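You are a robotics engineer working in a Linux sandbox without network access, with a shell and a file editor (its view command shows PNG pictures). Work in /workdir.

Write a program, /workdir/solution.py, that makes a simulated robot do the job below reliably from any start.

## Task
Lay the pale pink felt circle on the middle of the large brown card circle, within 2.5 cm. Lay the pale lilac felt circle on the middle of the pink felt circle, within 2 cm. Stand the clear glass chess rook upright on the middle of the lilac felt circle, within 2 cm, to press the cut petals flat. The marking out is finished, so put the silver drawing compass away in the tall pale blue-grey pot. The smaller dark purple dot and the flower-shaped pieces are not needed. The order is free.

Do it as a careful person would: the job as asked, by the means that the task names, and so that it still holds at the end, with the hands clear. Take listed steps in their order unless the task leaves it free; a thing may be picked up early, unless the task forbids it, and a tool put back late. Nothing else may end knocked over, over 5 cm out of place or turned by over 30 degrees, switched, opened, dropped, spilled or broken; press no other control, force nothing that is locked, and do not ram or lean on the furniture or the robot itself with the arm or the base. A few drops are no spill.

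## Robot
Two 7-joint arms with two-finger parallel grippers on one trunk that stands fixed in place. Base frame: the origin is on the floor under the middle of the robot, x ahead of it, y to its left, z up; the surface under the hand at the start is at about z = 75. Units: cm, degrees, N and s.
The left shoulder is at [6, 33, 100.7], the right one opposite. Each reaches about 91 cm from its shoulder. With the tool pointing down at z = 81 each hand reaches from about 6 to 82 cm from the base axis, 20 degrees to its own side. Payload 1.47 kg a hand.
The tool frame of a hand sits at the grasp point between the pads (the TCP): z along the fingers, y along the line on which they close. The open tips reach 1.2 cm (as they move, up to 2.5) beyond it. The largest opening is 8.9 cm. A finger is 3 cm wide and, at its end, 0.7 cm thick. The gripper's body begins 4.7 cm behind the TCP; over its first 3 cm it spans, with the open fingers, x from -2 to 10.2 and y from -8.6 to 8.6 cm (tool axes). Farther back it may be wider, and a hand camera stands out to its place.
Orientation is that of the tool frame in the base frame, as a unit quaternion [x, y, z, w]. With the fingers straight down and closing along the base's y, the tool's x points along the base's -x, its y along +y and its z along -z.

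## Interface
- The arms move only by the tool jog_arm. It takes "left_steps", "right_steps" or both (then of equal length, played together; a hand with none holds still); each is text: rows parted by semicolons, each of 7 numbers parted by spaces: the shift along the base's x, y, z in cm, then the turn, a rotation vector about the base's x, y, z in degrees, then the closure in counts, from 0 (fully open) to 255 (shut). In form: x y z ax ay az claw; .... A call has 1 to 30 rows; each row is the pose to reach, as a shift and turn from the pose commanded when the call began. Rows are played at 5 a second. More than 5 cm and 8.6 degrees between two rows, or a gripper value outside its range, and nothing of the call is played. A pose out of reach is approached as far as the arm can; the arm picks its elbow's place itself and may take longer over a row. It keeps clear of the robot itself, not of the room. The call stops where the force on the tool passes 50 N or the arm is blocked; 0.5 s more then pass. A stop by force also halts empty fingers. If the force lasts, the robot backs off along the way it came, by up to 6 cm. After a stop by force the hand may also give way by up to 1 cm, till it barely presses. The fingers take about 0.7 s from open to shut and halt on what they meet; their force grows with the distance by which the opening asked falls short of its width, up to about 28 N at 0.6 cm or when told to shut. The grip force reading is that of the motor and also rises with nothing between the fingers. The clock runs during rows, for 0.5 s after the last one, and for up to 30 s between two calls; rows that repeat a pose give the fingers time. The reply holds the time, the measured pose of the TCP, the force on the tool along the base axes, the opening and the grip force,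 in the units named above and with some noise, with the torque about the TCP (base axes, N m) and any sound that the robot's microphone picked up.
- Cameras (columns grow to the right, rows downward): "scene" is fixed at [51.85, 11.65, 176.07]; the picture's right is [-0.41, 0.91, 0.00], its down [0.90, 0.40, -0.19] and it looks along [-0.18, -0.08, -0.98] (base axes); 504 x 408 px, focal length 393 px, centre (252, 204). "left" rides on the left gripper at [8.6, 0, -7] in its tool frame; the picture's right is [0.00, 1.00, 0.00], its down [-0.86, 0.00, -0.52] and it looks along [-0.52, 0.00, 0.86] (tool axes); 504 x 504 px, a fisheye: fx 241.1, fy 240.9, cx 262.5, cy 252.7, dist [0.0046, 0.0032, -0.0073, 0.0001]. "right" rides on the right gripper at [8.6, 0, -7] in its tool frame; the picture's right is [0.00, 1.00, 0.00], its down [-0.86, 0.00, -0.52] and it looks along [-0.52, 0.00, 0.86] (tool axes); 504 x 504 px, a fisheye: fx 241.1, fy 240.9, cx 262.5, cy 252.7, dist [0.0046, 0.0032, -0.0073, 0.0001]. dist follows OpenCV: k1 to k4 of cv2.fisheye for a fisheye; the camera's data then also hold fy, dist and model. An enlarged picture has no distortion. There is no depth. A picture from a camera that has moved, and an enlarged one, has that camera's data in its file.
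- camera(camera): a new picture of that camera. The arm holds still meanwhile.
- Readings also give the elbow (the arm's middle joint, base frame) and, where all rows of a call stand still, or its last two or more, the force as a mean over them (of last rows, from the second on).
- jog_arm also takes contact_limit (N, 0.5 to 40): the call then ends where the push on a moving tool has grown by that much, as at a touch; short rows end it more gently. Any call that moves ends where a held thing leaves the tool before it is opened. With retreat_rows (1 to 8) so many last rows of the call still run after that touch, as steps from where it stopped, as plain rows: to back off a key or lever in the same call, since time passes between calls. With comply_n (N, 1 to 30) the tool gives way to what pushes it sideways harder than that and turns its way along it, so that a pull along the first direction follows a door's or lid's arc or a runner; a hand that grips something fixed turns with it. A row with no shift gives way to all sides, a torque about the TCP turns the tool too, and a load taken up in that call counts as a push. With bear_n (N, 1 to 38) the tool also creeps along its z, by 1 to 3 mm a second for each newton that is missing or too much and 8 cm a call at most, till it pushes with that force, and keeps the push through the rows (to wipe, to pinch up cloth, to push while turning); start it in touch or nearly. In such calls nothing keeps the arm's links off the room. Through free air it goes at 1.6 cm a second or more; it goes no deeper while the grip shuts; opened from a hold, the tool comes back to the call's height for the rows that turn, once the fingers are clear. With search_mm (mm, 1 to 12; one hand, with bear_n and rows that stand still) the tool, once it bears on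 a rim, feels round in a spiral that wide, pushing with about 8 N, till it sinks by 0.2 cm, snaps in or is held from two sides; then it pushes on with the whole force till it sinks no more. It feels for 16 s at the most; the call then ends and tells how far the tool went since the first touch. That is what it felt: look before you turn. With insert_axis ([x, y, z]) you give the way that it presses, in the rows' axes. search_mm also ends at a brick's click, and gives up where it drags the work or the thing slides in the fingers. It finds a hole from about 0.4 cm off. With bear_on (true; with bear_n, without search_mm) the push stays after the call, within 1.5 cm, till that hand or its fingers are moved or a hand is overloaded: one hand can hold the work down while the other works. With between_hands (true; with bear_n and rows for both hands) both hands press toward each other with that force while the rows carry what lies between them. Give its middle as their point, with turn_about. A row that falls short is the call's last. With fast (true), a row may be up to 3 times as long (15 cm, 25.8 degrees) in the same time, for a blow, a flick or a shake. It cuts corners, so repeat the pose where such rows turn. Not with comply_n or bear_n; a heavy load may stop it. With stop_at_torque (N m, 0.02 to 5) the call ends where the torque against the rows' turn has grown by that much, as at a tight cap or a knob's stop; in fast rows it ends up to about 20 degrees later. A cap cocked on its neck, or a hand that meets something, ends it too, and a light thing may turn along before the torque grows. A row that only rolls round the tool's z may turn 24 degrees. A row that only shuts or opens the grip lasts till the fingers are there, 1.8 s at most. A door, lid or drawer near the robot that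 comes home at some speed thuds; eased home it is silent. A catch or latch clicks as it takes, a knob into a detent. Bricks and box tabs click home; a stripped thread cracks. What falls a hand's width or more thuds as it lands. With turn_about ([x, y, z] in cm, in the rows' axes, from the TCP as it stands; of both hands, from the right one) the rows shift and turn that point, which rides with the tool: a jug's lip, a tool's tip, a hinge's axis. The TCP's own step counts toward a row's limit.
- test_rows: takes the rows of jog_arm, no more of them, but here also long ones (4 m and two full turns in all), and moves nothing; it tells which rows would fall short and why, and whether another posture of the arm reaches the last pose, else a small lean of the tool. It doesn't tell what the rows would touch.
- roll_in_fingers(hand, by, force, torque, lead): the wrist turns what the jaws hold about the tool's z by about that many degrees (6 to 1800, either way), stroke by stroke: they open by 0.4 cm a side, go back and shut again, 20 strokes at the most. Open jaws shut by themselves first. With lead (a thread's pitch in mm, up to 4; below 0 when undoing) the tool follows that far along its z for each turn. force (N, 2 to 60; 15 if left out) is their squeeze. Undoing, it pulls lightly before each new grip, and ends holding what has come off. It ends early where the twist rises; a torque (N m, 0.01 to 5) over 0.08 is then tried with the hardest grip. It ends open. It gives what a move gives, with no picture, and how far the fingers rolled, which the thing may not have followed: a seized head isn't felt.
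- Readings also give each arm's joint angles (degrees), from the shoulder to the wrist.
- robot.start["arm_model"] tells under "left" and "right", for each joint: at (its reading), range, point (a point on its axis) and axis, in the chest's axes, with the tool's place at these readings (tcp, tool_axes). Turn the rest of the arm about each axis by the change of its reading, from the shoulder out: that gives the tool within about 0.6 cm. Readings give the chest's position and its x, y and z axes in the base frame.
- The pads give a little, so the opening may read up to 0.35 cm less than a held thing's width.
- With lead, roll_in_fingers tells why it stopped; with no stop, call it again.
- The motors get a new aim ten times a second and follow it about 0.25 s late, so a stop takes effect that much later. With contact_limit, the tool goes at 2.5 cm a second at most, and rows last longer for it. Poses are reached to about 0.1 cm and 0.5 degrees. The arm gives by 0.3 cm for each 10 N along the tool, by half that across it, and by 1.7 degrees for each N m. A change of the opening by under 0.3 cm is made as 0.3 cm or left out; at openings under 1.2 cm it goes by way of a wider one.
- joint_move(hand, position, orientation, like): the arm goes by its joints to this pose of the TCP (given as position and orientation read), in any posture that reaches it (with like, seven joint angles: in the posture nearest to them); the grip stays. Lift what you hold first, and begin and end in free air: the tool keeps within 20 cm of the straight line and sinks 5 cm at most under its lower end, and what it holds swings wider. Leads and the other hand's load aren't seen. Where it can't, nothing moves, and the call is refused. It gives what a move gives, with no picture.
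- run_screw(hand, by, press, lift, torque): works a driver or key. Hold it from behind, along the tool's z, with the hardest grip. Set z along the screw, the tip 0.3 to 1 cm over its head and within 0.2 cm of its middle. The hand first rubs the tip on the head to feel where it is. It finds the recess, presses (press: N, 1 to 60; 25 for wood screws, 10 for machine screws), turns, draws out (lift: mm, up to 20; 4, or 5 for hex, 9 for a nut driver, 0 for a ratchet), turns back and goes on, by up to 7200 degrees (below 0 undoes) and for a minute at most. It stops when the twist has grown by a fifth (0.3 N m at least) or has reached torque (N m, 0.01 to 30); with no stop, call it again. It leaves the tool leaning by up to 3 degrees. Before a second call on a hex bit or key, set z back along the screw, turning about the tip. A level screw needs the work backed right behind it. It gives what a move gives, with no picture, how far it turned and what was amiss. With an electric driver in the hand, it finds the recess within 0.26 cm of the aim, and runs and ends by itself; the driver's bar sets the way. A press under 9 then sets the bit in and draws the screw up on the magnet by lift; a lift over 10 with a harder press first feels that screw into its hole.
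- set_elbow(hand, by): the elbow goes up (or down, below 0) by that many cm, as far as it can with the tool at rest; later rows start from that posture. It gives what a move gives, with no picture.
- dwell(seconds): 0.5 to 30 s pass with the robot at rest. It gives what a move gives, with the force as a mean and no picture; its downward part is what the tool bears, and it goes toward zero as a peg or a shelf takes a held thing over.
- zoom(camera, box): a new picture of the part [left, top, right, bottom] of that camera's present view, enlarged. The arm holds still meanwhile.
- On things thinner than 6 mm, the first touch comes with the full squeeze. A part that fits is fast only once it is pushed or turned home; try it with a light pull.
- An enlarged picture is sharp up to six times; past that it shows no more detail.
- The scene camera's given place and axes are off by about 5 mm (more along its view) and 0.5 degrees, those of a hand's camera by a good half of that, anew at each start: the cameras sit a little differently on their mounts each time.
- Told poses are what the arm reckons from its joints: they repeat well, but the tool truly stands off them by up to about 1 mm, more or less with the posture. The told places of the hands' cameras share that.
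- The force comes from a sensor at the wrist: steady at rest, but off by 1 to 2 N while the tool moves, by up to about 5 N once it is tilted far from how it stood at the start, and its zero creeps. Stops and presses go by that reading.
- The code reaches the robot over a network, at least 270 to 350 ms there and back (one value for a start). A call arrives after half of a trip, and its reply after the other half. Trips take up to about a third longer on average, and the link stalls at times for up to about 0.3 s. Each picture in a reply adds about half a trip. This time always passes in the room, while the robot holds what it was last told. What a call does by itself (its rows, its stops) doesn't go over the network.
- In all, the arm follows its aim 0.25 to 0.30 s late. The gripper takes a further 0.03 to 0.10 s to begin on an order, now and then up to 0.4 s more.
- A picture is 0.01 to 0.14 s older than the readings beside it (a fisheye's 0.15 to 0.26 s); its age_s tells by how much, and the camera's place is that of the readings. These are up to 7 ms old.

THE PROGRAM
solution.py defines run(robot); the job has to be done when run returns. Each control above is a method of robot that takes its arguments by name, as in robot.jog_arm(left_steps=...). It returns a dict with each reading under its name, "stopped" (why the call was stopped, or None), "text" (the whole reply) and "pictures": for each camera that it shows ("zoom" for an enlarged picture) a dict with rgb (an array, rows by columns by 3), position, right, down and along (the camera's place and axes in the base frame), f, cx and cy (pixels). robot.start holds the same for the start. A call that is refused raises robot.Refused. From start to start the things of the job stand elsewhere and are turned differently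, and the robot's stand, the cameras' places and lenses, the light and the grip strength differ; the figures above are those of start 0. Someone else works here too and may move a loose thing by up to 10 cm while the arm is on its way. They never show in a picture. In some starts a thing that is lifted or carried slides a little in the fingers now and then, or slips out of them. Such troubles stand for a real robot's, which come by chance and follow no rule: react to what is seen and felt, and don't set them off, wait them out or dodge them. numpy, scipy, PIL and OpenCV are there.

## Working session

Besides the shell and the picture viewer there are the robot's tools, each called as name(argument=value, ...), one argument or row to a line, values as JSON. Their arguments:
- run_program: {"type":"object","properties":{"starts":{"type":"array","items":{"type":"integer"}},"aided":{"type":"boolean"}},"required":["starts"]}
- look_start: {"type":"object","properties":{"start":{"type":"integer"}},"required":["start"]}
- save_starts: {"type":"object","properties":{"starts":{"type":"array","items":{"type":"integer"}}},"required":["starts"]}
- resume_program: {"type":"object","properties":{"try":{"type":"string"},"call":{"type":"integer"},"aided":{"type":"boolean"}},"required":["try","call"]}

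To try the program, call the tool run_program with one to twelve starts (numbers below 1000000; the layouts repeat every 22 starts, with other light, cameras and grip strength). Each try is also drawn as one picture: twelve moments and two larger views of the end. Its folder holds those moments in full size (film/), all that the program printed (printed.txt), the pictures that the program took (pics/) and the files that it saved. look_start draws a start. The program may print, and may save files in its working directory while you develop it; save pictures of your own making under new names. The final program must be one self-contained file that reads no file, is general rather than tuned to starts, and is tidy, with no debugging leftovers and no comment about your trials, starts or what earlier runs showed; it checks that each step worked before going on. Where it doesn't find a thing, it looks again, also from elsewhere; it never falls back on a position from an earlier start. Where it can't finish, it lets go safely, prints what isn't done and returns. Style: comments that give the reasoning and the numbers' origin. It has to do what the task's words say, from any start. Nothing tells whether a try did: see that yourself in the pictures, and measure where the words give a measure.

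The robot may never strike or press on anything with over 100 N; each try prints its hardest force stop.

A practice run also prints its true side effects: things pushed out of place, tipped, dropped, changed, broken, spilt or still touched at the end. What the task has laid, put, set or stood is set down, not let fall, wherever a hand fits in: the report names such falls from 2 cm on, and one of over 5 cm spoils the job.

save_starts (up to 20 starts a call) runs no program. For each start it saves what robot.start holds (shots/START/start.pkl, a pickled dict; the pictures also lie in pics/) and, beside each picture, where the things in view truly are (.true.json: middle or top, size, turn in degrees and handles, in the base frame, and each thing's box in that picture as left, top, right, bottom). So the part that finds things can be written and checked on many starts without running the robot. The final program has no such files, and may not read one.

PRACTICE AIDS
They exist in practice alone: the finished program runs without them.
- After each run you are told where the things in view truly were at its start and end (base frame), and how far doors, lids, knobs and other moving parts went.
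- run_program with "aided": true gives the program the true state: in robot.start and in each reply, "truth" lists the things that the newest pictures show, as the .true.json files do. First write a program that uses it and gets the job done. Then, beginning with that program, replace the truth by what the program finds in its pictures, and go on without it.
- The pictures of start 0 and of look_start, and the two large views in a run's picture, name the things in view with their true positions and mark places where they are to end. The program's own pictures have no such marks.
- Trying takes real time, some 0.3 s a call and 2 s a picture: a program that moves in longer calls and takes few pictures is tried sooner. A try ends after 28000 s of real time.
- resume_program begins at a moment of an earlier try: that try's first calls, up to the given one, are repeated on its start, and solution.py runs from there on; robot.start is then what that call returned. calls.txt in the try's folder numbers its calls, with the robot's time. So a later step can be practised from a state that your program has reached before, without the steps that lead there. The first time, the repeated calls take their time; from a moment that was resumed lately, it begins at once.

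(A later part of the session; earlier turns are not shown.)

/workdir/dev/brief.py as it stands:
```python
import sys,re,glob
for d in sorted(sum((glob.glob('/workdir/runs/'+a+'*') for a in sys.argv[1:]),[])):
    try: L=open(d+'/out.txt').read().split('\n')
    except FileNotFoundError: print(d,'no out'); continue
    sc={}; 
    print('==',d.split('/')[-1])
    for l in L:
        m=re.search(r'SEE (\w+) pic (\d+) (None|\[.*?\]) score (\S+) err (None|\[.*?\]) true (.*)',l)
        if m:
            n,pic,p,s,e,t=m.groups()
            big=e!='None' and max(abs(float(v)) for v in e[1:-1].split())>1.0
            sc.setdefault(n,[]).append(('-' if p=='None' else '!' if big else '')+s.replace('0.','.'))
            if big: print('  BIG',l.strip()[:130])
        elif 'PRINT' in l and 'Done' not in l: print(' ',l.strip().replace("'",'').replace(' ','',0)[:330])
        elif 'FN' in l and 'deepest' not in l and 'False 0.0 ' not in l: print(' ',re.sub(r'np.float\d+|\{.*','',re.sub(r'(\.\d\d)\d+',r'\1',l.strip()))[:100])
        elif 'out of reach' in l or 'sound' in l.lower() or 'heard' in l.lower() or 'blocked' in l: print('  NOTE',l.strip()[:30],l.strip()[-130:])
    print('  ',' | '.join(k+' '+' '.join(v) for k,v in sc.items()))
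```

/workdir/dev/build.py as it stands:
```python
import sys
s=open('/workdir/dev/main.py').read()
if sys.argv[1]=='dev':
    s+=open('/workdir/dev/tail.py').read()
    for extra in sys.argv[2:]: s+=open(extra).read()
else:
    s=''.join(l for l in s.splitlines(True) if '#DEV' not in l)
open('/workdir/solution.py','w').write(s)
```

run_program(
  starts=[1106,1128,1138,1140],
  aided=true,
)

```text
start 1106: the program ran to its end; ended at 318 s after 161 calls; force stops 0; side effects: none; picture: runs/020_start1106/film.png
truly, at the start (base frame, cm): pink felt circle middle [35.0, -17.5, 75.1], its own corners [[32.9, -15.4, 75.1], [32.9, -19.6, 75.1], [37.1, -19.6, 75.1], [37.1, -15.4, 75.1]], 100% lying open; large card circle middle [54.0, -16.0, 75.0], its own corners [[48.3, -10.3, 75.0], [48.3, -21.7, 75.0], [59.7, -21.7, 75.0], [59.7, -10.3, 75.0]], 100% lying open; lilac felt circle middle [35.0, -24.5, 75.1], its own corners [[32.9, -22.4, 75.1], [32.9, -26.6, 75.1], [37.1, -26.6, 75.1], [37.1, -22.4, 75.1]], 100% lying open; glass chess rook middle [45.1, -0.3, 77.8], turned -146.0 degrees; drawing compass middle [32.7, -7.6, 75.4], turned 127.0 degrees; pencil pot middle [64.0, 16.0, 79.7], turned -90.0 degrees; cutting mat middle [44.6, 20.6, 75.1], turned -90.0 degrees; medium card circle middle [50.5, 14.3, 75.3], its own corners [[48.3, 16.5, 75.3], [48.3, 12.2, 75.3], [52.7, 12.2, 75.3], [52.7, 16.5, 75.3]], 100% lying open; short pencil middle [49.5, 24.5, 75.7], turned -78.0 degrees; small card circle middle [54.6, 8.9, 75.3], its own corners [[53.2, 10.3, 75.3], [53.2, 7.5, 75.3], [55.9, 7.5, 75.3], [55.9, 10.3, 75.3]], 100% lying open; lilac felt sheet middle [36.4, 26.4, 75.4], its own corners [[26.8, 37.4, 75.3], [24.7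, 15.8, 75.1], [45.6, 13.3, 75.4], [44.8, 39.8, 75.4]], 100% lying open; small white felt dot middle [41.5, -18.5, 75.1], its own corners [[40.1, -17.1, 75.1], [40.1, -19.9, 75.1], [42.9, -19.9, 75.1], [42.9, -17.1, 75.1]], 100% lying open; wooden stuffing stick middle [58.5, 5.2, 75.9], turned -108.0 degrees; light felt leaf middle [41.5, -27.1, 75.1], its own corners [[40.2, -24.6, 75.1], [40.8, -28.4, 75.1], [42.8, -29.5, 75.1], [42.2, -25.6, 75.1]], 100% lying open; glue gun switch middle [35.0, -48.0, 87.6], slid to 0.0 (shut 0.0, open 1.2); dark felt leaf middle [46.2, -31.6, 75.1], its own corners [[43.5, -30.2, 75.1], [44.6, -32.3, 75.1], [48.5, -32.8, 75.1], [47.4, -30.7, 75.1]], 100% lying open
truly, at the end (base frame, cm): pink felt circle middle [53.5, -16.2, 75.3], its own corners [[51.4, -14.2, 75.7], [51.4, -18.3, 75.4], [55.6, -18.2, 75.5], [55.6, -14.0, 75.2]], 100% lying open; large card circle middle [53.7, -15.9, 75.0], its own corners [[48.0, -10.2, 75.0], [48.0, -21.7, 75.0], [59.4, -21.7, 75.0], [59.4, -10.2, 75.0]], 100% lying open; lilac felt circle middle [53.7, -16.2, 75.5], its own corners [[51.6, -14.2, 75.9], [51.6, -18.2, 75.6], [55.8, -18.2, 75.7], [55.8, -14.0, 75.5]], 100% lying open; glass chess rook middle [53.8, -16.2, 77.9], turned -144.0 degrees; drawing compass middle [65.6, 17.5, 80.6], turned -46.0 degrees; pencil pot middle [64.0, 16.0, 79.7], turned -90.0 degrees; glue gun switch middle [35.0, -48.0, 87.6], slid to 0.0 (shut 0.0, open 1.2); glue stick middle [35.0, -54.6, 85.7], slid to 0.0 (shut 0.0, open 6.8); cordless glue gun middle [35.0, -45.9, 81.1], turned -90.0 degrees; pink felt sheet middle [37.2, 37.8, 75.4], its own corners [[25.8, 46.0, 75.1], [24.6, 32.8, 75.1], [44.0, 25.4, 75.5], [47.0, 52.1, 75.2]], 100%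 lying open; pink felt flower middle [28.0, -37.0, 75.1], its own corners [[26.3, -34.7, 75.1], [25.2, -37.9, 75.1], [30.8, -37.9, 75.1], [29.7, -34.7, 75.1]], 100% lying open; coral felt flower middle [33.8, -31.8, 75.1], its own corners [[32.1, -29.5, 75.1], [31.0, -32.7, 75.1], [36.6, -32.7, 75.1], [35.5, -29.5, 75.1]], 100% lying open; small purple felt dot middle [27.0, -31.0, 75.1], its own corners [[25.6, -29.6, 75.1], [25.6, -32.4, 75.1], [28.4, -32.4, 75.1], [28.4, -29.6, 75.1]], 100% lying open; lilac felt sheet middle [36.4, 26.4, 75.4], its own corners [[26.8, 37.4, 75.3], [24.7, 15.8, 75.1], [45.6, 13.3, 75.4], [44.8, 39.8, 75.4]], 100% lying open; light felt leaf middle [41.5, -27.1, 75.1], its own corners [[40.2, -24.6, 75.1], [40.8, -28.4, 75.1], [42.8, -29.5, 75.1], [42.2, -25.6, 75.1]], 100% lying open; dark felt leaf middle [46.2, -31.6, 75.1], its own corners [[43.5, -30.2, 75.1], [44.6, -32.3, 75.1], [48.5, -32.8, 75.1], [47.4, -30.7, 75.1]], 100% lying open
truly, parts that move: glue gun switch slides from 0 (shut) to 12 (open) mm: 0 at the start, 0 to 0 on the way, 0 at the end; compass leg turns from 8 (shut) to 90 (open) degrees: 48.1 at the start, 16.8 to 48.1 on the way, 16.8 at the end; doll ear turns from -60 (shut) to 60 (open) degrees: 0.1 at the start, 0.1 to 0.1 on the way, 0.1 at the end; glue stick slides from 0 (shut) to 68 (open) mm: 0 at the start, 0 to 0 on the way, 0 at the end; glue gun trigger slides from 0 (shut) to 12 (open) mm: -0 at the start, -0 to -0 on the way, -0 at the end
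Done: the stack is built, and the compass is in the pot.

start 1128: the program ran to its end; ended at 325 s after 165 calls; force stops 0; side effects: none; picture: runs/020_start1128/film.png
truly, at the start (base frame, cm): pink felt circle middle [35.0, -17.5, 75.1], its own corners [[32.9, -15.4, 75.1], [32.9, -19.6, 75.1], [37.1, -19.6, 75.1], [37.1, -15.4, 75.1]], 100% lying open; large card circle middle [54.0, -16.0, 75.0], its own corners [[48.3, -10.3, 75.0], [48.3, -21.7, 75.0], [59.7, -21.7, 75.0], [59.7, -10.3, 75.0]], 100% lying open; lilac felt circle middle [35.0, -24.5, 75.1], its own corners [[32.9, -22.4, 75.1], [32.9, -26.6, 75.1], [37.1, -26.6, 75.1], [37.1, -22.4, 75.1]], 100% lying open; glass chess rook middle [45.1, -0.3, 77.8], turned -146.0 degrees; drawing compass middle [32.7, -7.6, 75.4], turned 127.0 degrees; pencil pot middle [64.0, 16.0, 79.7], turned -90.0 degrees; glue gun switch middle [35.0, -48.0, 87.6], slid to 0.0 (shut 0.0, open 1.2); small white felt dot middle [41.5, -18.5, 75.1], its own corners [[40.1, -17.1, 75.1], [40.1, -19.9, 75.1], [42.9, -19.9, 75.1], [42.9, -17.1, 75.1]], 100% lying open; light felt leaf middle [41.5, -27.1, 75.1], its own corners [[40.2, -24.6, 75.1], [40.8, -28.4, 75.1], [42.8, -29.5, 75.1], [42.2, -25.6, 75.1]], 100% lying open; coral felt flower middle [33.8, -31.8, 75.1], its own corners [[32.1, -29.5, 75.1], [31.0, -32.7, 75.1], [36.6, -32.7, 75.1], [35.5, -29.5, 75.1]], 100% lying open; small purple felt dot middle [27.0, -31.0, 75.1], its own corners [[25.6, -29.6, 75.1], [25.6, -32.4, 75.1], [28.4, -32.4, 75.1], [28.4, -29.6, 75.1]], 100% lying open; glue gun trigger middle [35.0, -46.2, 82.1], slid to -0.0 (shut 0.0, open 1.2); compass leg middle [34.8, -4.6, 75.3], turned to 48.1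 degrees (shut 8.0, open 90.0); dark felt leaf middle [46.2, -31.6, 75.1], its own corners [[43.5, -30.2, 75.1], [44.6, -32.3, 75.1], [48.5, -32.8, 75.1], [47.4, -30.7, 75.1]], 100% lying open; cutting mat middle [44.6, 20.6, 75.1], turned -90.0 degrees; pink felt flower middle [28.0, -37.0, 75.1], its own corners [[26.3, -34.7, 75.1], [25.2, -37.9, 75.1], [30.8, -37.9, 75.1], [29.7, -34.7, 75.1]], 100% lying open
truly, at the end (base frame, cm): pink felt circle middle [53.3, -16.2, 75.3], its own corners [[51.2, -14.1, 75.6], [51.2, -18.3, 75.3], [55.4, -18.2, 75.6], [55.4, -14.1, 75.3]], 100% lying open; large card circle middle [53.7, -16.1, 75.0], its own corners [[48.1, -10.2, 75.0], [47.8, -21.7, 75.0], [59.3, -21.9, 75.0], [59.6, -10.5, 75.0]], 100% lying open; lilac felt circle middle [53.1, -16.2, 75.5], its own corners [[51.1, -14.1, 75.8], [51.0, -18.2, 75.5], [55.2, -18.2, 75.8], [55.3, -14.1, 75.7]], 100% lying open; glass chess rook middle [53.3, -16.2, 77.9], turned -145.0 degrees; drawing compass middle [65.6, 17.0, 80.5], turned -50.0 degrees; pencil pot middle [64.0, 16.0, 79.7], turned -90.0 degrees; glue gun switch middle [35.0, -48.0, 87.6], slid to 0.0 (shut 0.0, open 1.2); glue stick middle [35.0, -54.6, 85.7], slid to 0.0 (shut 0.0, open 6.8); cordless glue gun middle [35.0, -45.9, 81.1], turned -90.0 degrees; pink felt sheet middle [37.2, 37.8, 75.4], its own corners [[25.8, 46.0, 75.1], [24.6, 32.8, 75.1], [44.0, 25.4, 75.5], [47.0, 52.1, 75.2]], 100% lying open; pink felt flower middle [28.0, -37.0, 75.1], its own corners [[26.3, -34.7, 75.1], [25.2, -37.9, 75.1], [30.8, -37.9, 75.1], [29.7, -34.7, 75.1]], 100% lying open; coral felt flower middle [33.8, -31.8, 75.1], its own corners [[32.1, -29.5, 75.1], [31.0, -32.7, 75.1], [36.6, -32.7,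 75.1], [35.5, -29.5, 75.1]], 100% lying open; small purple felt dot middle [27.0, -31.0, 75.1], its own corners [[25.6, -29.6, 75.1], [25.6, -32.4, 75.1], [28.4, -32.4, 75.1], [28.4, -29.6, 75.1]], 100% lying open; lilac felt sheet middle [36.4, 26.4, 75.4], its own corners [[26.8, 37.4, 75.3], [24.7, 15.8, 75.1], [45.6, 13.3, 75.4], [44.8, 39.8, 75.4]], 100% lying open; light felt leaf middle [41.5, -27.1, 75.1], its own corners [[40.2, -24.6, 75.1], [40.8, -28.4, 75.1], [42.8, -29.5, 75.1], [42.2, -25.6, 75.1]], 100% lying open; dark felt leaf middle [46.2, -31.6, 75.1], its own corners [[43.5, -30.2, 75.1], [44.6, -32.3, 75.1], [48.5, -32.8, 75.1], [47.4, -30.7, 75.1]], 100% lying open
truly, parts that move: glue gun switch slides from 0 (shut) to 12 (open) mm: 0 at the start, 0 to 0 on the way, 0 at the end; glue gun trigger slides from 0 (shut) to 12 (open) mm: -0 at the start, -0 to -0 on the way, -0 at the end; compass leg turns from 8 (shut) to 90 (open) degrees: 48.1 at the start, 16.8 to 48.1 on the way, 16.8 at the end; doll ear turns from -60 (shut) to 60 (open) degrees: 0.1 at the start, 0.1 to 0.1 on the way, 0.1 at the end; doll leg turns from -12 (shut) to 85 (open) degrees: -0 at the start, -0 to -0 on the way, -0 at the end; glue stick slides from 0 (shut) to 68 (open) mm: 0 at the start, 0 to 0 on the way, 0 at the end
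Done: the stack is built, and the compass is in the pot.

start 1138: the program ran to its end; ended at 333 s after 172 calls; force stops 0; side effects: none; picture: runs/020_start1138/film.png
truly, at the start (base frame, cm): pink felt circle middle [35.0, -7.5, 75.1], its own corners [[32.9, -5.4, 75.1], [32.9, -9.6, 75.1], [37.1, -9.6, 75.1], [37.1, -5.4, 75.1]], 100% lying open; large card circle middle [54.0, -6.0, 75.0], its own corners [[48.3, -0.3, 75.0], [48.3, -11.7, 75.0], [59.7, -11.7, 75.0], [59.7, -0.3, 75.0]], 100% lying open; lilac felt circle middle [35.0, -14.5, 75.1], its own corners [[32.9, -12.4, 75.1], [32.9, -16.6, 75.1], [37.1, -16.6, 75.1], [37.1, -12.4, 75.1]], 100% lying open; glass chess rook middle [35.7, 15.2, 77.8], turned -43.0 degrees; drawing compass middle [38.6, 3.1, 75.4], turned -170.0 degrees; pencil pot middle [64.0, 26.0, 79.7], turned -90.0 degrees; small white felt dot middle [41.5, -8.5, 75.1], its own corners [[40.1, -7.1, 75.1], [40.1, -9.9, 75.1], [42.9, -9.9, 75.1], [42.9, -7.1, 75.1]], 100% lying open; light felt leaf middle [41.5, -17.0, 75.1], its own corners [[40.2, -14.5, 75.1], [40.8, -18.4, 75.1], [42.8, -19.5, 75.1], [42.2, -15.6, 75.1]], 100% lying open; glue gun switch middle [35.0, -38.0, 87.6], slid to 0.0 (shut 0.0, open 1.2); coral felt flower middle [33.8, -21.8, 75.1], its own corners [[32.1, -19.5, 75.1], [31.0, -22.7, 75.1], [36.6, -22.7, 75.1], [35.5, -19.5, 75.1]], 100% lying open; compass leg middle [36.9, 6.4, 75.5], turned to 48.1 degrees (shut 8.0, open 90.0); dark felt leaf middle [46.2, -21.6, 75.1], its own corners [[43.5, -20.2, 75.1], [44.6, -22.3, 75.1], [48.5, -22.8, 75.1], [47.4, -20.7, 75.1]], 100% lying open; small purple felt dot middle [27.0, -21.0, 75.1], its own corners [[25.6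, -19.6, 75.1], [25.6, -22.4, 75.1], [28.4, -22.4, 75.1], [28.4, -19.6, 75.1]], 100% lying open; glue gun trigger middle [35.0, -36.2, 82.1], slid to -0.0 (shut 0.0, open 1.2); cordless glue gun middle [35.0, -35.9, 81.1], turned -90.0 degrees; pink felt flower middle [28.0, -27.0, 75.1], its own corners [[26.3, -24.7, 75.1], [25.2, -27.9, 75.1], [30.8, -27.9, 75.1], [29.7, -24.7, 75.1]], 100% lying open
truly, at the end (base frame, cm): pink felt circle middle [53.7, -6.5, 75.2], its own corners [[51.5, -4.6, 75.5], [51.7, -8.8, 75.2], [56.0, -8.5, 75.2], [55.7, -4.3, 75.2]], 100% lying open; large card circle middle [54.0, -6.0, 75.0], its own corners [[48.3, -0.3, 75.0], [48.2, -11.7, 75.0], [59.7, -11.8, 75.0], [59.8, -0.3, 75.0]], 100% lying open; lilac felt circle middle [54.0, -6.7, 75.4], its own corners [[51.7, -4.8, 75.6], [52.0, -9.0, 75.5], [56.2, -8.6, 75.6], [55.9, -4.5, 75.6]], 100% lying open; glass chess rook middle [54.0, -6.9, 77.8], turned -43.0 degrees; drawing compass middle [65.3, 26.7, 80.4], turned -50.0 degrees; pencil pot middle [64.0, 26.0, 79.7], turned -90.0 degrees; glue gun switch middle [35.0, -38.0, 87.6], slid to 0.0 (shut 0.0, open 1.2); glue stick middle [35.0, -44.6, 85.7], slid to 0.0 (shut 0.0, open 6.8); cordless glue gun middle [35.0, -35.9, 81.1], turned -90.0 degrees; work light switch middle [35.6, -66.4, 98.4], turned to 14.0 degrees (shut -14.0, open 14.0); lilac felt sheet middle [36.4, 36.4, 75.4], its own corners [[26.8, 47.4, 75.3], [24.7, 25.8, 75.1], [45.6, 23.3, 75.4], [44.8, 49.8, 75.4]], 100% lying open; pink felt sheet middle [37.2, 47.8, 75.4], its own corners [[25.7, 56.0, 75.1], [24.6, 42.8, 75.1], [44.0, 35.4, 75.5], [47.0, 62.1, 75.2]], 100% lying open; pink felt flower middle [28.0, -27.0, 75.1], its own corners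 [[26.3, -24.7, 75.1], [25.2, -27.9, 75.1], [30.8, -27.9, 75.1], [29.7, -24.7, 75.1]], 100% lying open; cutting mat middle [44.6, 30.6, 75.1], turned -90.0 degrees; short pencil middle [49.5, 34.5, 75.7], turned -78.0 degrees; chalk pencil middle [48.0, -48.0, 75.4], turned -76.0 degrees
truly, parts that move: glue gun switch slides from 0 (shut) to 12 (open) mm: 0 at the start, 0 to 0 on the way, 0 at the end; compass leg turns from 8 (shut) to 90 (open) degrees: 48.1 at the start, 18.6 to 48.1 on the way, 18.6 at the end; glue gun trigger slides from 0 (shut) to 12 (open) mm: -0 at the start, -0 to -0 on the way, -0 at the end; glue stick slides from 0 (shut) to 68 (open) mm: 0 at the start, 0 to 0 on the way, 0 at the end; work light switch turns from -14 (shut) to 14 (open) degrees: 14 at the start, 14 to 14 on the way, 14 at the end
Done: the stack is built, and the compass is in the pot.

start 1140: the program ran to its end; ended at 316 s after 165 calls; force stops 0; side effects: none; picture: runs/020_start1140/film.png
truly, at the start (base frame, cm): pink felt circle middle [45.0, -7.5, 75.1], its own corners [[42.9, -5.4, 75.1], [42.9, -9.6, 75.1], [47.1, -9.6, 75.1], [47.1, -5.4, 75.1]], 100% lying open; large card circle middle [64.0, -6.0, 75.0], its own corners [[58.3, -0.3, 75.0], [58.3, -11.7, 75.0], [69.7, -11.7, 75.0], [69.7, -0.3, 75.0]], 100% lying open; lilac felt circle middle [45.0, -14.5, 75.1], its own corners [[42.9, -12.4, 75.1], [42.9, -16.6, 75.1], [47.1, -16.6, 75.1], [47.1, -12.4, 75.1]], 100% lying open; glass chess rook middle [51.0, 17.2, 77.8], turned -20.0 degrees; drawing compass middle [49.5, -0.4, 75.4], turned -155.0 degrees; pencil pot middle [74.0, 26.0, 79.7], turned -90.0 degrees; glue gun switch middle [45.0, -38.0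, 87.6], slid to 0.0 (shut 0.0, open 1.2); coral felt flower middle [43.8, -21.8, 75.1], its own corners [[42.1, -19.5, 75.1], [41.0, -22.7, 75.1], [46.6, -22.7, 75.1], [45.5, -19.5, 75.1]], 100% lying open; light felt leaf middle [51.5, -17.0, 75.1], its own corners [[50.2, -14.5, 75.1], [50.8, -18.4, 75.1], [52.8, -19.5, 75.1], [52.2, -15.6, 75.1]], 100% lying open; glue gun trigger middle [45.0, -36.2, 82.1], slid to -0.0 (shut 0.0, open 1.2); small purple felt dot middle [37.0, -21.0, 75.1], its own corners [[35.6, -19.6, 75.1], [35.6, -22.4, 75.1], [38.4, -22.4, 75.1], [38.4, -19.6, 75.1]], 100% lying open; small white felt dot middle [51.5, -8.5, 75.1], its own corners [[50.1, -7.1, 75.1], [50.1, -9.9, 75.1], [52.9, -9.9, 75.1], [52.9, -7.1, 75.1]], 100% lying open; pink felt flower middle [38.0, -27.0, 75.1], its own corners [[36.3, -24.7, 75.1], [35.2, -27.9, 75.1], [40.8, -27.9, 75.1], [39.7, -24.7, 75.1]], 100% lying open; dark felt leaf middle [56.2, -21.6, 75.1], its own corners [[53.5, -20.2, 75.1], [54.6, -22.3, 75.1], [58.5, -22.8, 75.1], [57.4, -20.7, 75.1]], 100% lying open; cordless glue gun middle [45.0, -35.9, 81.1], turned -90.0 degrees; compass leg middle [47.0, 2.3, 75.3], turned to 48.1 degrees (shut 8.0, open 90.0)
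truly, at the end (base frame, cm): pink felt circle middle [63.8, -6.3, 75.3], its own corners [[61.7, -4.3, 75.5], [61.8, -8.5, 75.3], [66.0, -8.3, 75.6], [65.9, -4.1, 75.2]], 100% lying open; large card circle middle [63.8, -6.1, 75.0], its own corners [[58.0, -0.4, 75.0], [58.1, -11.8, 75.0], [69.5, -11.8, 75.0], [69.5, -0.3, 75.0]], 100% lying open; lilac felt circle middle [63.9, -6.3, 75.5], its own corners [[61.8, -4.2, 75.7], [61.9, -8.4, 75.5], [66.0, -8.2, 75.9], [66.0, -4.1, 75.3]], 100% lying open; glass chess rook middle [64.2, -6.0, 77.9], turned -21.0 degrees; drawing compass middle [75.4, 27.3, 80.5], turned -42.0 degrees; pencil pot middle [74.0, 26.0, 79.7], turned -90.0 degrees; glue gun switch middle [45.0, -38.0, 87.6], slid to 0.0 (shut 0.0, open 1.2); glue stick middle [45.0, -44.6, 85.7], slid to 0.0 (shut 0.0, open 6.8); cordless glue gun middle [45.0, -35.9, 81.1], turned -90.0 degrees; pink felt flower middle [38.0, -27.0, 75.1], its own corners [[36.3, -24.7, 75.1], [35.2, -27.9, 75.1], [40.8, -27.9, 75.1], [39.7, -24.7, 75.1]], 100% lying open; lilac felt sheet middle [46.4, 36.4, 75.4], its own corners [[36.8, 47.4, 75.3], [34.7, 25.8, 75.1], [55.6, 23.3, 75.4], [54.8, 49.8, 75.4]], 100% lying open; pink felt sheet middle [47.2, 47.8, 75.4], its own corners [[35.7, 56.0, 75.1], [34.6, 42.8, 75.1], [54.0, 35.4, 75.5], [57.0, 62.1, 75.2]], 100% lying open; small purple felt dot middle [37.0, -21.0, 75.1], its own corners [[35.6, -19.6, 75.1], [35.6, -22.4, 75.1], [38.4, -22.4, 75.1], [38.4, -19.6, 75.1]], 100% lying open; coral felt flower middle [43.8, -21.8, 75.1], its own corners [[42.1, -19.5, 75.1], [41.0, -22.7, 75.1], [46.6, -22.7, 75.1], [45.5, -19.5, 75.1]], 100% lying open; cutting mat middle [54.6, 30.6, 75.1], turned -90.0 degrees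; chalk pencil middle [58.0, -48.0, 75.4], turned -76.0 degrees
truly, parts that move: glue gun switch slides from 0 (shut) to 12 (open) mm: 0 at the start, 0 to 0 on the way, 0 at the end; glue gun trigger slides from 0 (shut) to 12 (open) mm: -0 at the start, -0 to -0 on the way, -0 at the end; compass leg turns from 8 (shut) to 90 (open) degrees: 48.1 at the start, 16.7 to 48.1 on the way, 16.7 at the end; glue stick slides from 0 (shut) to 68 (open) mm: 0 at the start, 0 to 0 on the way, 0 at the end
Done: the stack is built, and the compass is in the pot.
```

```bash
cd /workdir; python3 dev/brief.py 020; grep -n "" runs/020_start1106/out.txt | sed -n '/SEE compass/,+22p' | cut -c1-150 | sed -n 5,34p
```

```text
== 020_start1106
  0 FN see_held_compass ((0.0), (0.0)) 0.84 
  0 FN pot_is_filled True 0.19 
   pink .94 .85 .87 .94 .94 .94 .89 .87 .94 .93 .97 -.10 -.13 | pot .85 .78 .81 | compass .80 .78 .78 | card .84 .63 .80 .82 .83 | lilac .90 .90 .92 .95 .96 .95 | rook .45 .62 .59 .83
== 020_start1128
  0 FN see_held_compass ((0.0), (0.25)) 0.99 
  0 FN pot_is_filled True 0.19 
   pink .92 .92 .88 .85 .88 .87 .87 .92 .84 .85 .94 .92 -.36 -.22 | pot .82 .82 .75 .77 | compass .79 .80 .78 | card .84 .75 .83 .85 .86 | lilac .84 .89 .88 .82 .86 .89 | rook .66 .65 .62 .89
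== 020_start1138
  0 FN see_held_compass ((0.0), (0.0)) 0.97 
  0 FN pot_is_filled True 0.23 
   pink .90 .89 .91 .93 .96 .96 .90 .89 .88 .94 .88 -.12 -.21 | pot .86 .81 .80 | compass .71 .74 .72 | card .83 .75 .80 .83 .82 | lilac .84 .85 .87 .94 .92 .90 | rook -.21 -.16 -.23 -.19 .61 .57 .48 .84
== 020_start1140
  0 FN see_held_compass ((0.0), (0.0)) 0.97 
  0 FN pot_is_filled True 0.20 
   pink .94 .86 .94 .91 .92 .90 .93 .92 .88 .90 .90 -.08 -.11 | pot .81 .78 .78 | compass .76 .76 .73 | card .87 .94 .64 .85 .86 .86 | lilac .92 .94 .95 .96 .98 .96 | rook -.23 .57 .57 .53 .89
29:   74    #33 l [31.2 -4.9 84. ] o 4.84 F [1.0, -0.1, -0.2] J [4.8, 41.9, -148.5] ez 128.9   
30:    0 SEE compass pic 35 [ 30.85  -4.85 158.5 ] score 0.78 err [ 0.26 -0.05] true [30.6 -4.8]
31:   79    #36 l [31.1 -5.  78.8] o 4.84 F [0.6, -0.3, -0.1] J [10.3, 33.9, -152.5] ez 127.6 {'contact_limit': 4}  
32:   82    #37 l [31.2 -5.  77.7] o 4.84 F [0.4, 0.1, 0.6] J [11.4, 32.2, -153.4] ez 127.21 {'contact_limit': 2} stopped in row 10 (left hand): the f
33:   83    #38 l [31.2 -5.  77.8] o 4.84 F [0.5, -0.3, 0.5] J [10.6, 32.3, -152.5] ez 127.21   
34:   86    #39 l [31.2 -5.  77.8] o 2.83 F [0.5, -0.1, 0.0] J [10.4, 32.4, -152.3] ez 127.21   
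35:   87    #40 l [31.2 -5.  77.6] o 2.83 F [0.4, -0.4, -0.1] J [11.4, 32.1, -153.3] ez 127.1 {'contact_limit': 2} stopped in row 5 (left hand): the f
36:   88    #41 l [31.2 -5.  77.7] o 2.83 F [0.6, -0.5, 0.2] J [11.3, 32.2, -153.2] ez 127.19   
37:   91    #42 l [31.2 -4.9 77.6] o 1.96 F [0.3, -0.3, 0.1] J [11.0, 32.2, -152.9] ez 127.19   
38:   92    #43 l [31.2 -5.  77.6] o 1.96 F [0.2, -0.4, 0.3] J [11.1, 32.1, -153.0] ez 127.1 {'contact_limit': 2} stopped in row 3 (left hand): the fo
39:   94    #44 l [31.2 -5.  77.7] o 1.96 F [0.3, 0.1, 0.0] J [10.9, 32.2, -152.9] ez 127.21   
40:  101    #45 l [31.2 -5.  77.7] o 1.27 F [0.4, 0.1, 0.1] J [10.9, 32.3, -152.9] ez 127.21   
41:  102    #46 l [31.2 -4.9 80.7] o 1.27 F [0.5, 0.1, -0.1] J [7.6, 36.7, -150.5] ez 128.2   
42:  104    #47 l [31.2 -4.9 89.1] o 1.27 F [0.1, 0.3, -0.4] J [1.3, 50.0, -145.9] ez 129.7   
43:  110    #48 l [51.8 15.9 92.5] o 1.27 F [0.4, -0.2, -0.1] J [6.6, 57.6, -23.1] ez 129.1   
44:  111    #49 l [54.6 18.8 93. ] o 1.27 F [0.5, -0.6, -0.2] J [10.4, 59.7, -7.4] ez 128.51   
45:    0 SEE pot pic 50 [64.17 15.99] score 0.78 err [ 0.17 -0.01] true [64. 16.]
46:  114    #51 l [46.9 21.  93. ] o 1.27 F [0.4, -0.1, -0.3] J [-6.8, 56.7, 5.4] ez 130.18   
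47:  118    #52 r [ 49.2  -8.7 104.2] o 8.88 F [-0.1, -0.9, -1.1] J [50.9, 40.2, 109.5] ez 130.0   
```

View /workdir/runs/020_start1138/film.png

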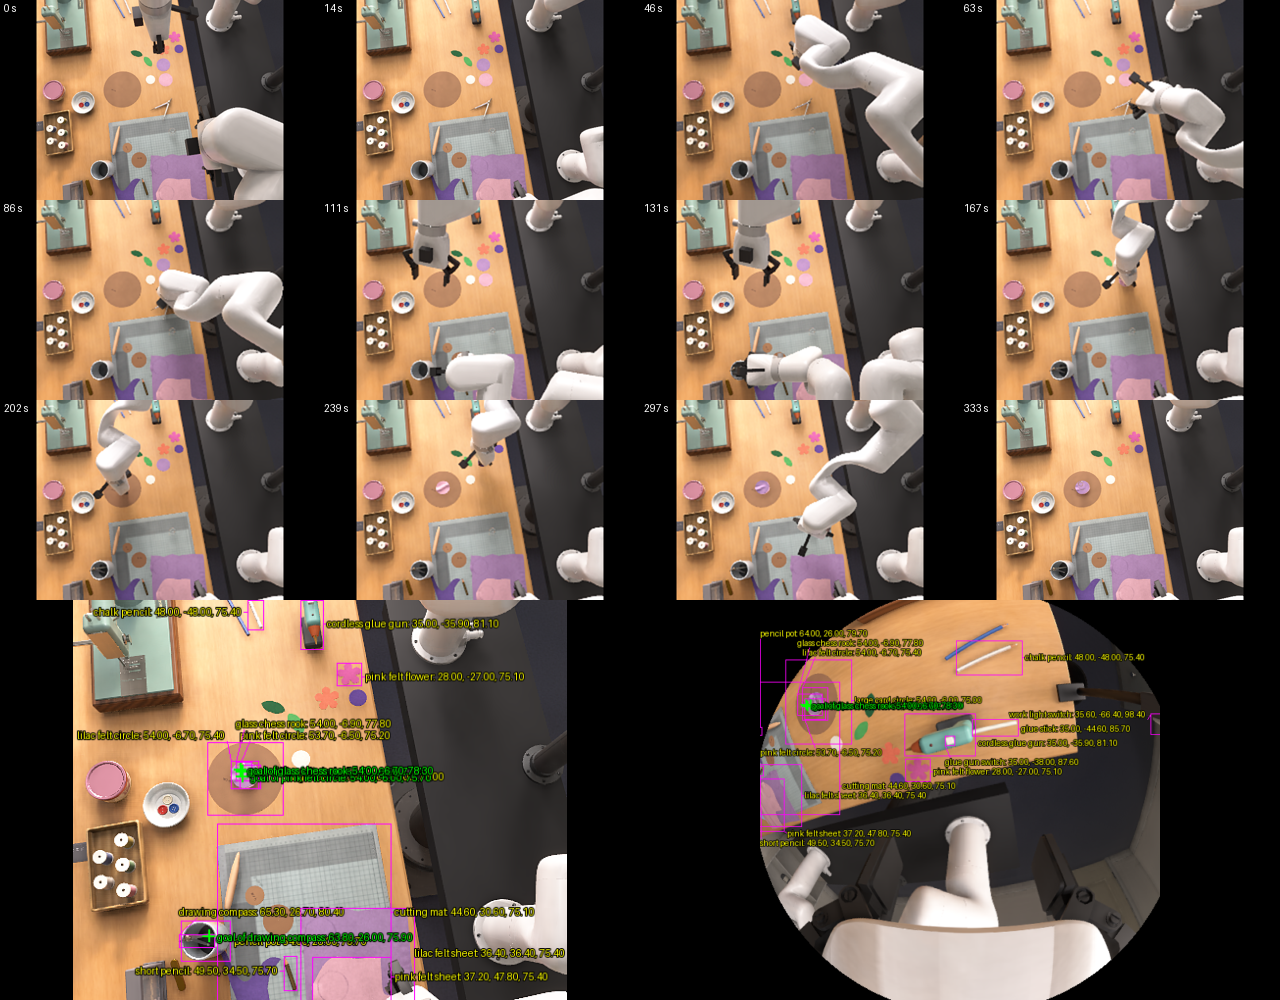

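```bash
cd /workdir; python3 dev/build.py final; grep -c DEV solution.py; grep -n "LAST\|truth\|open(" solution.py; python3 -m pyflakes solution.py 2>&1 | head; cp solution.py dev/final_v2.py
```

```text
0
python3.13: No module named pyflakes
```

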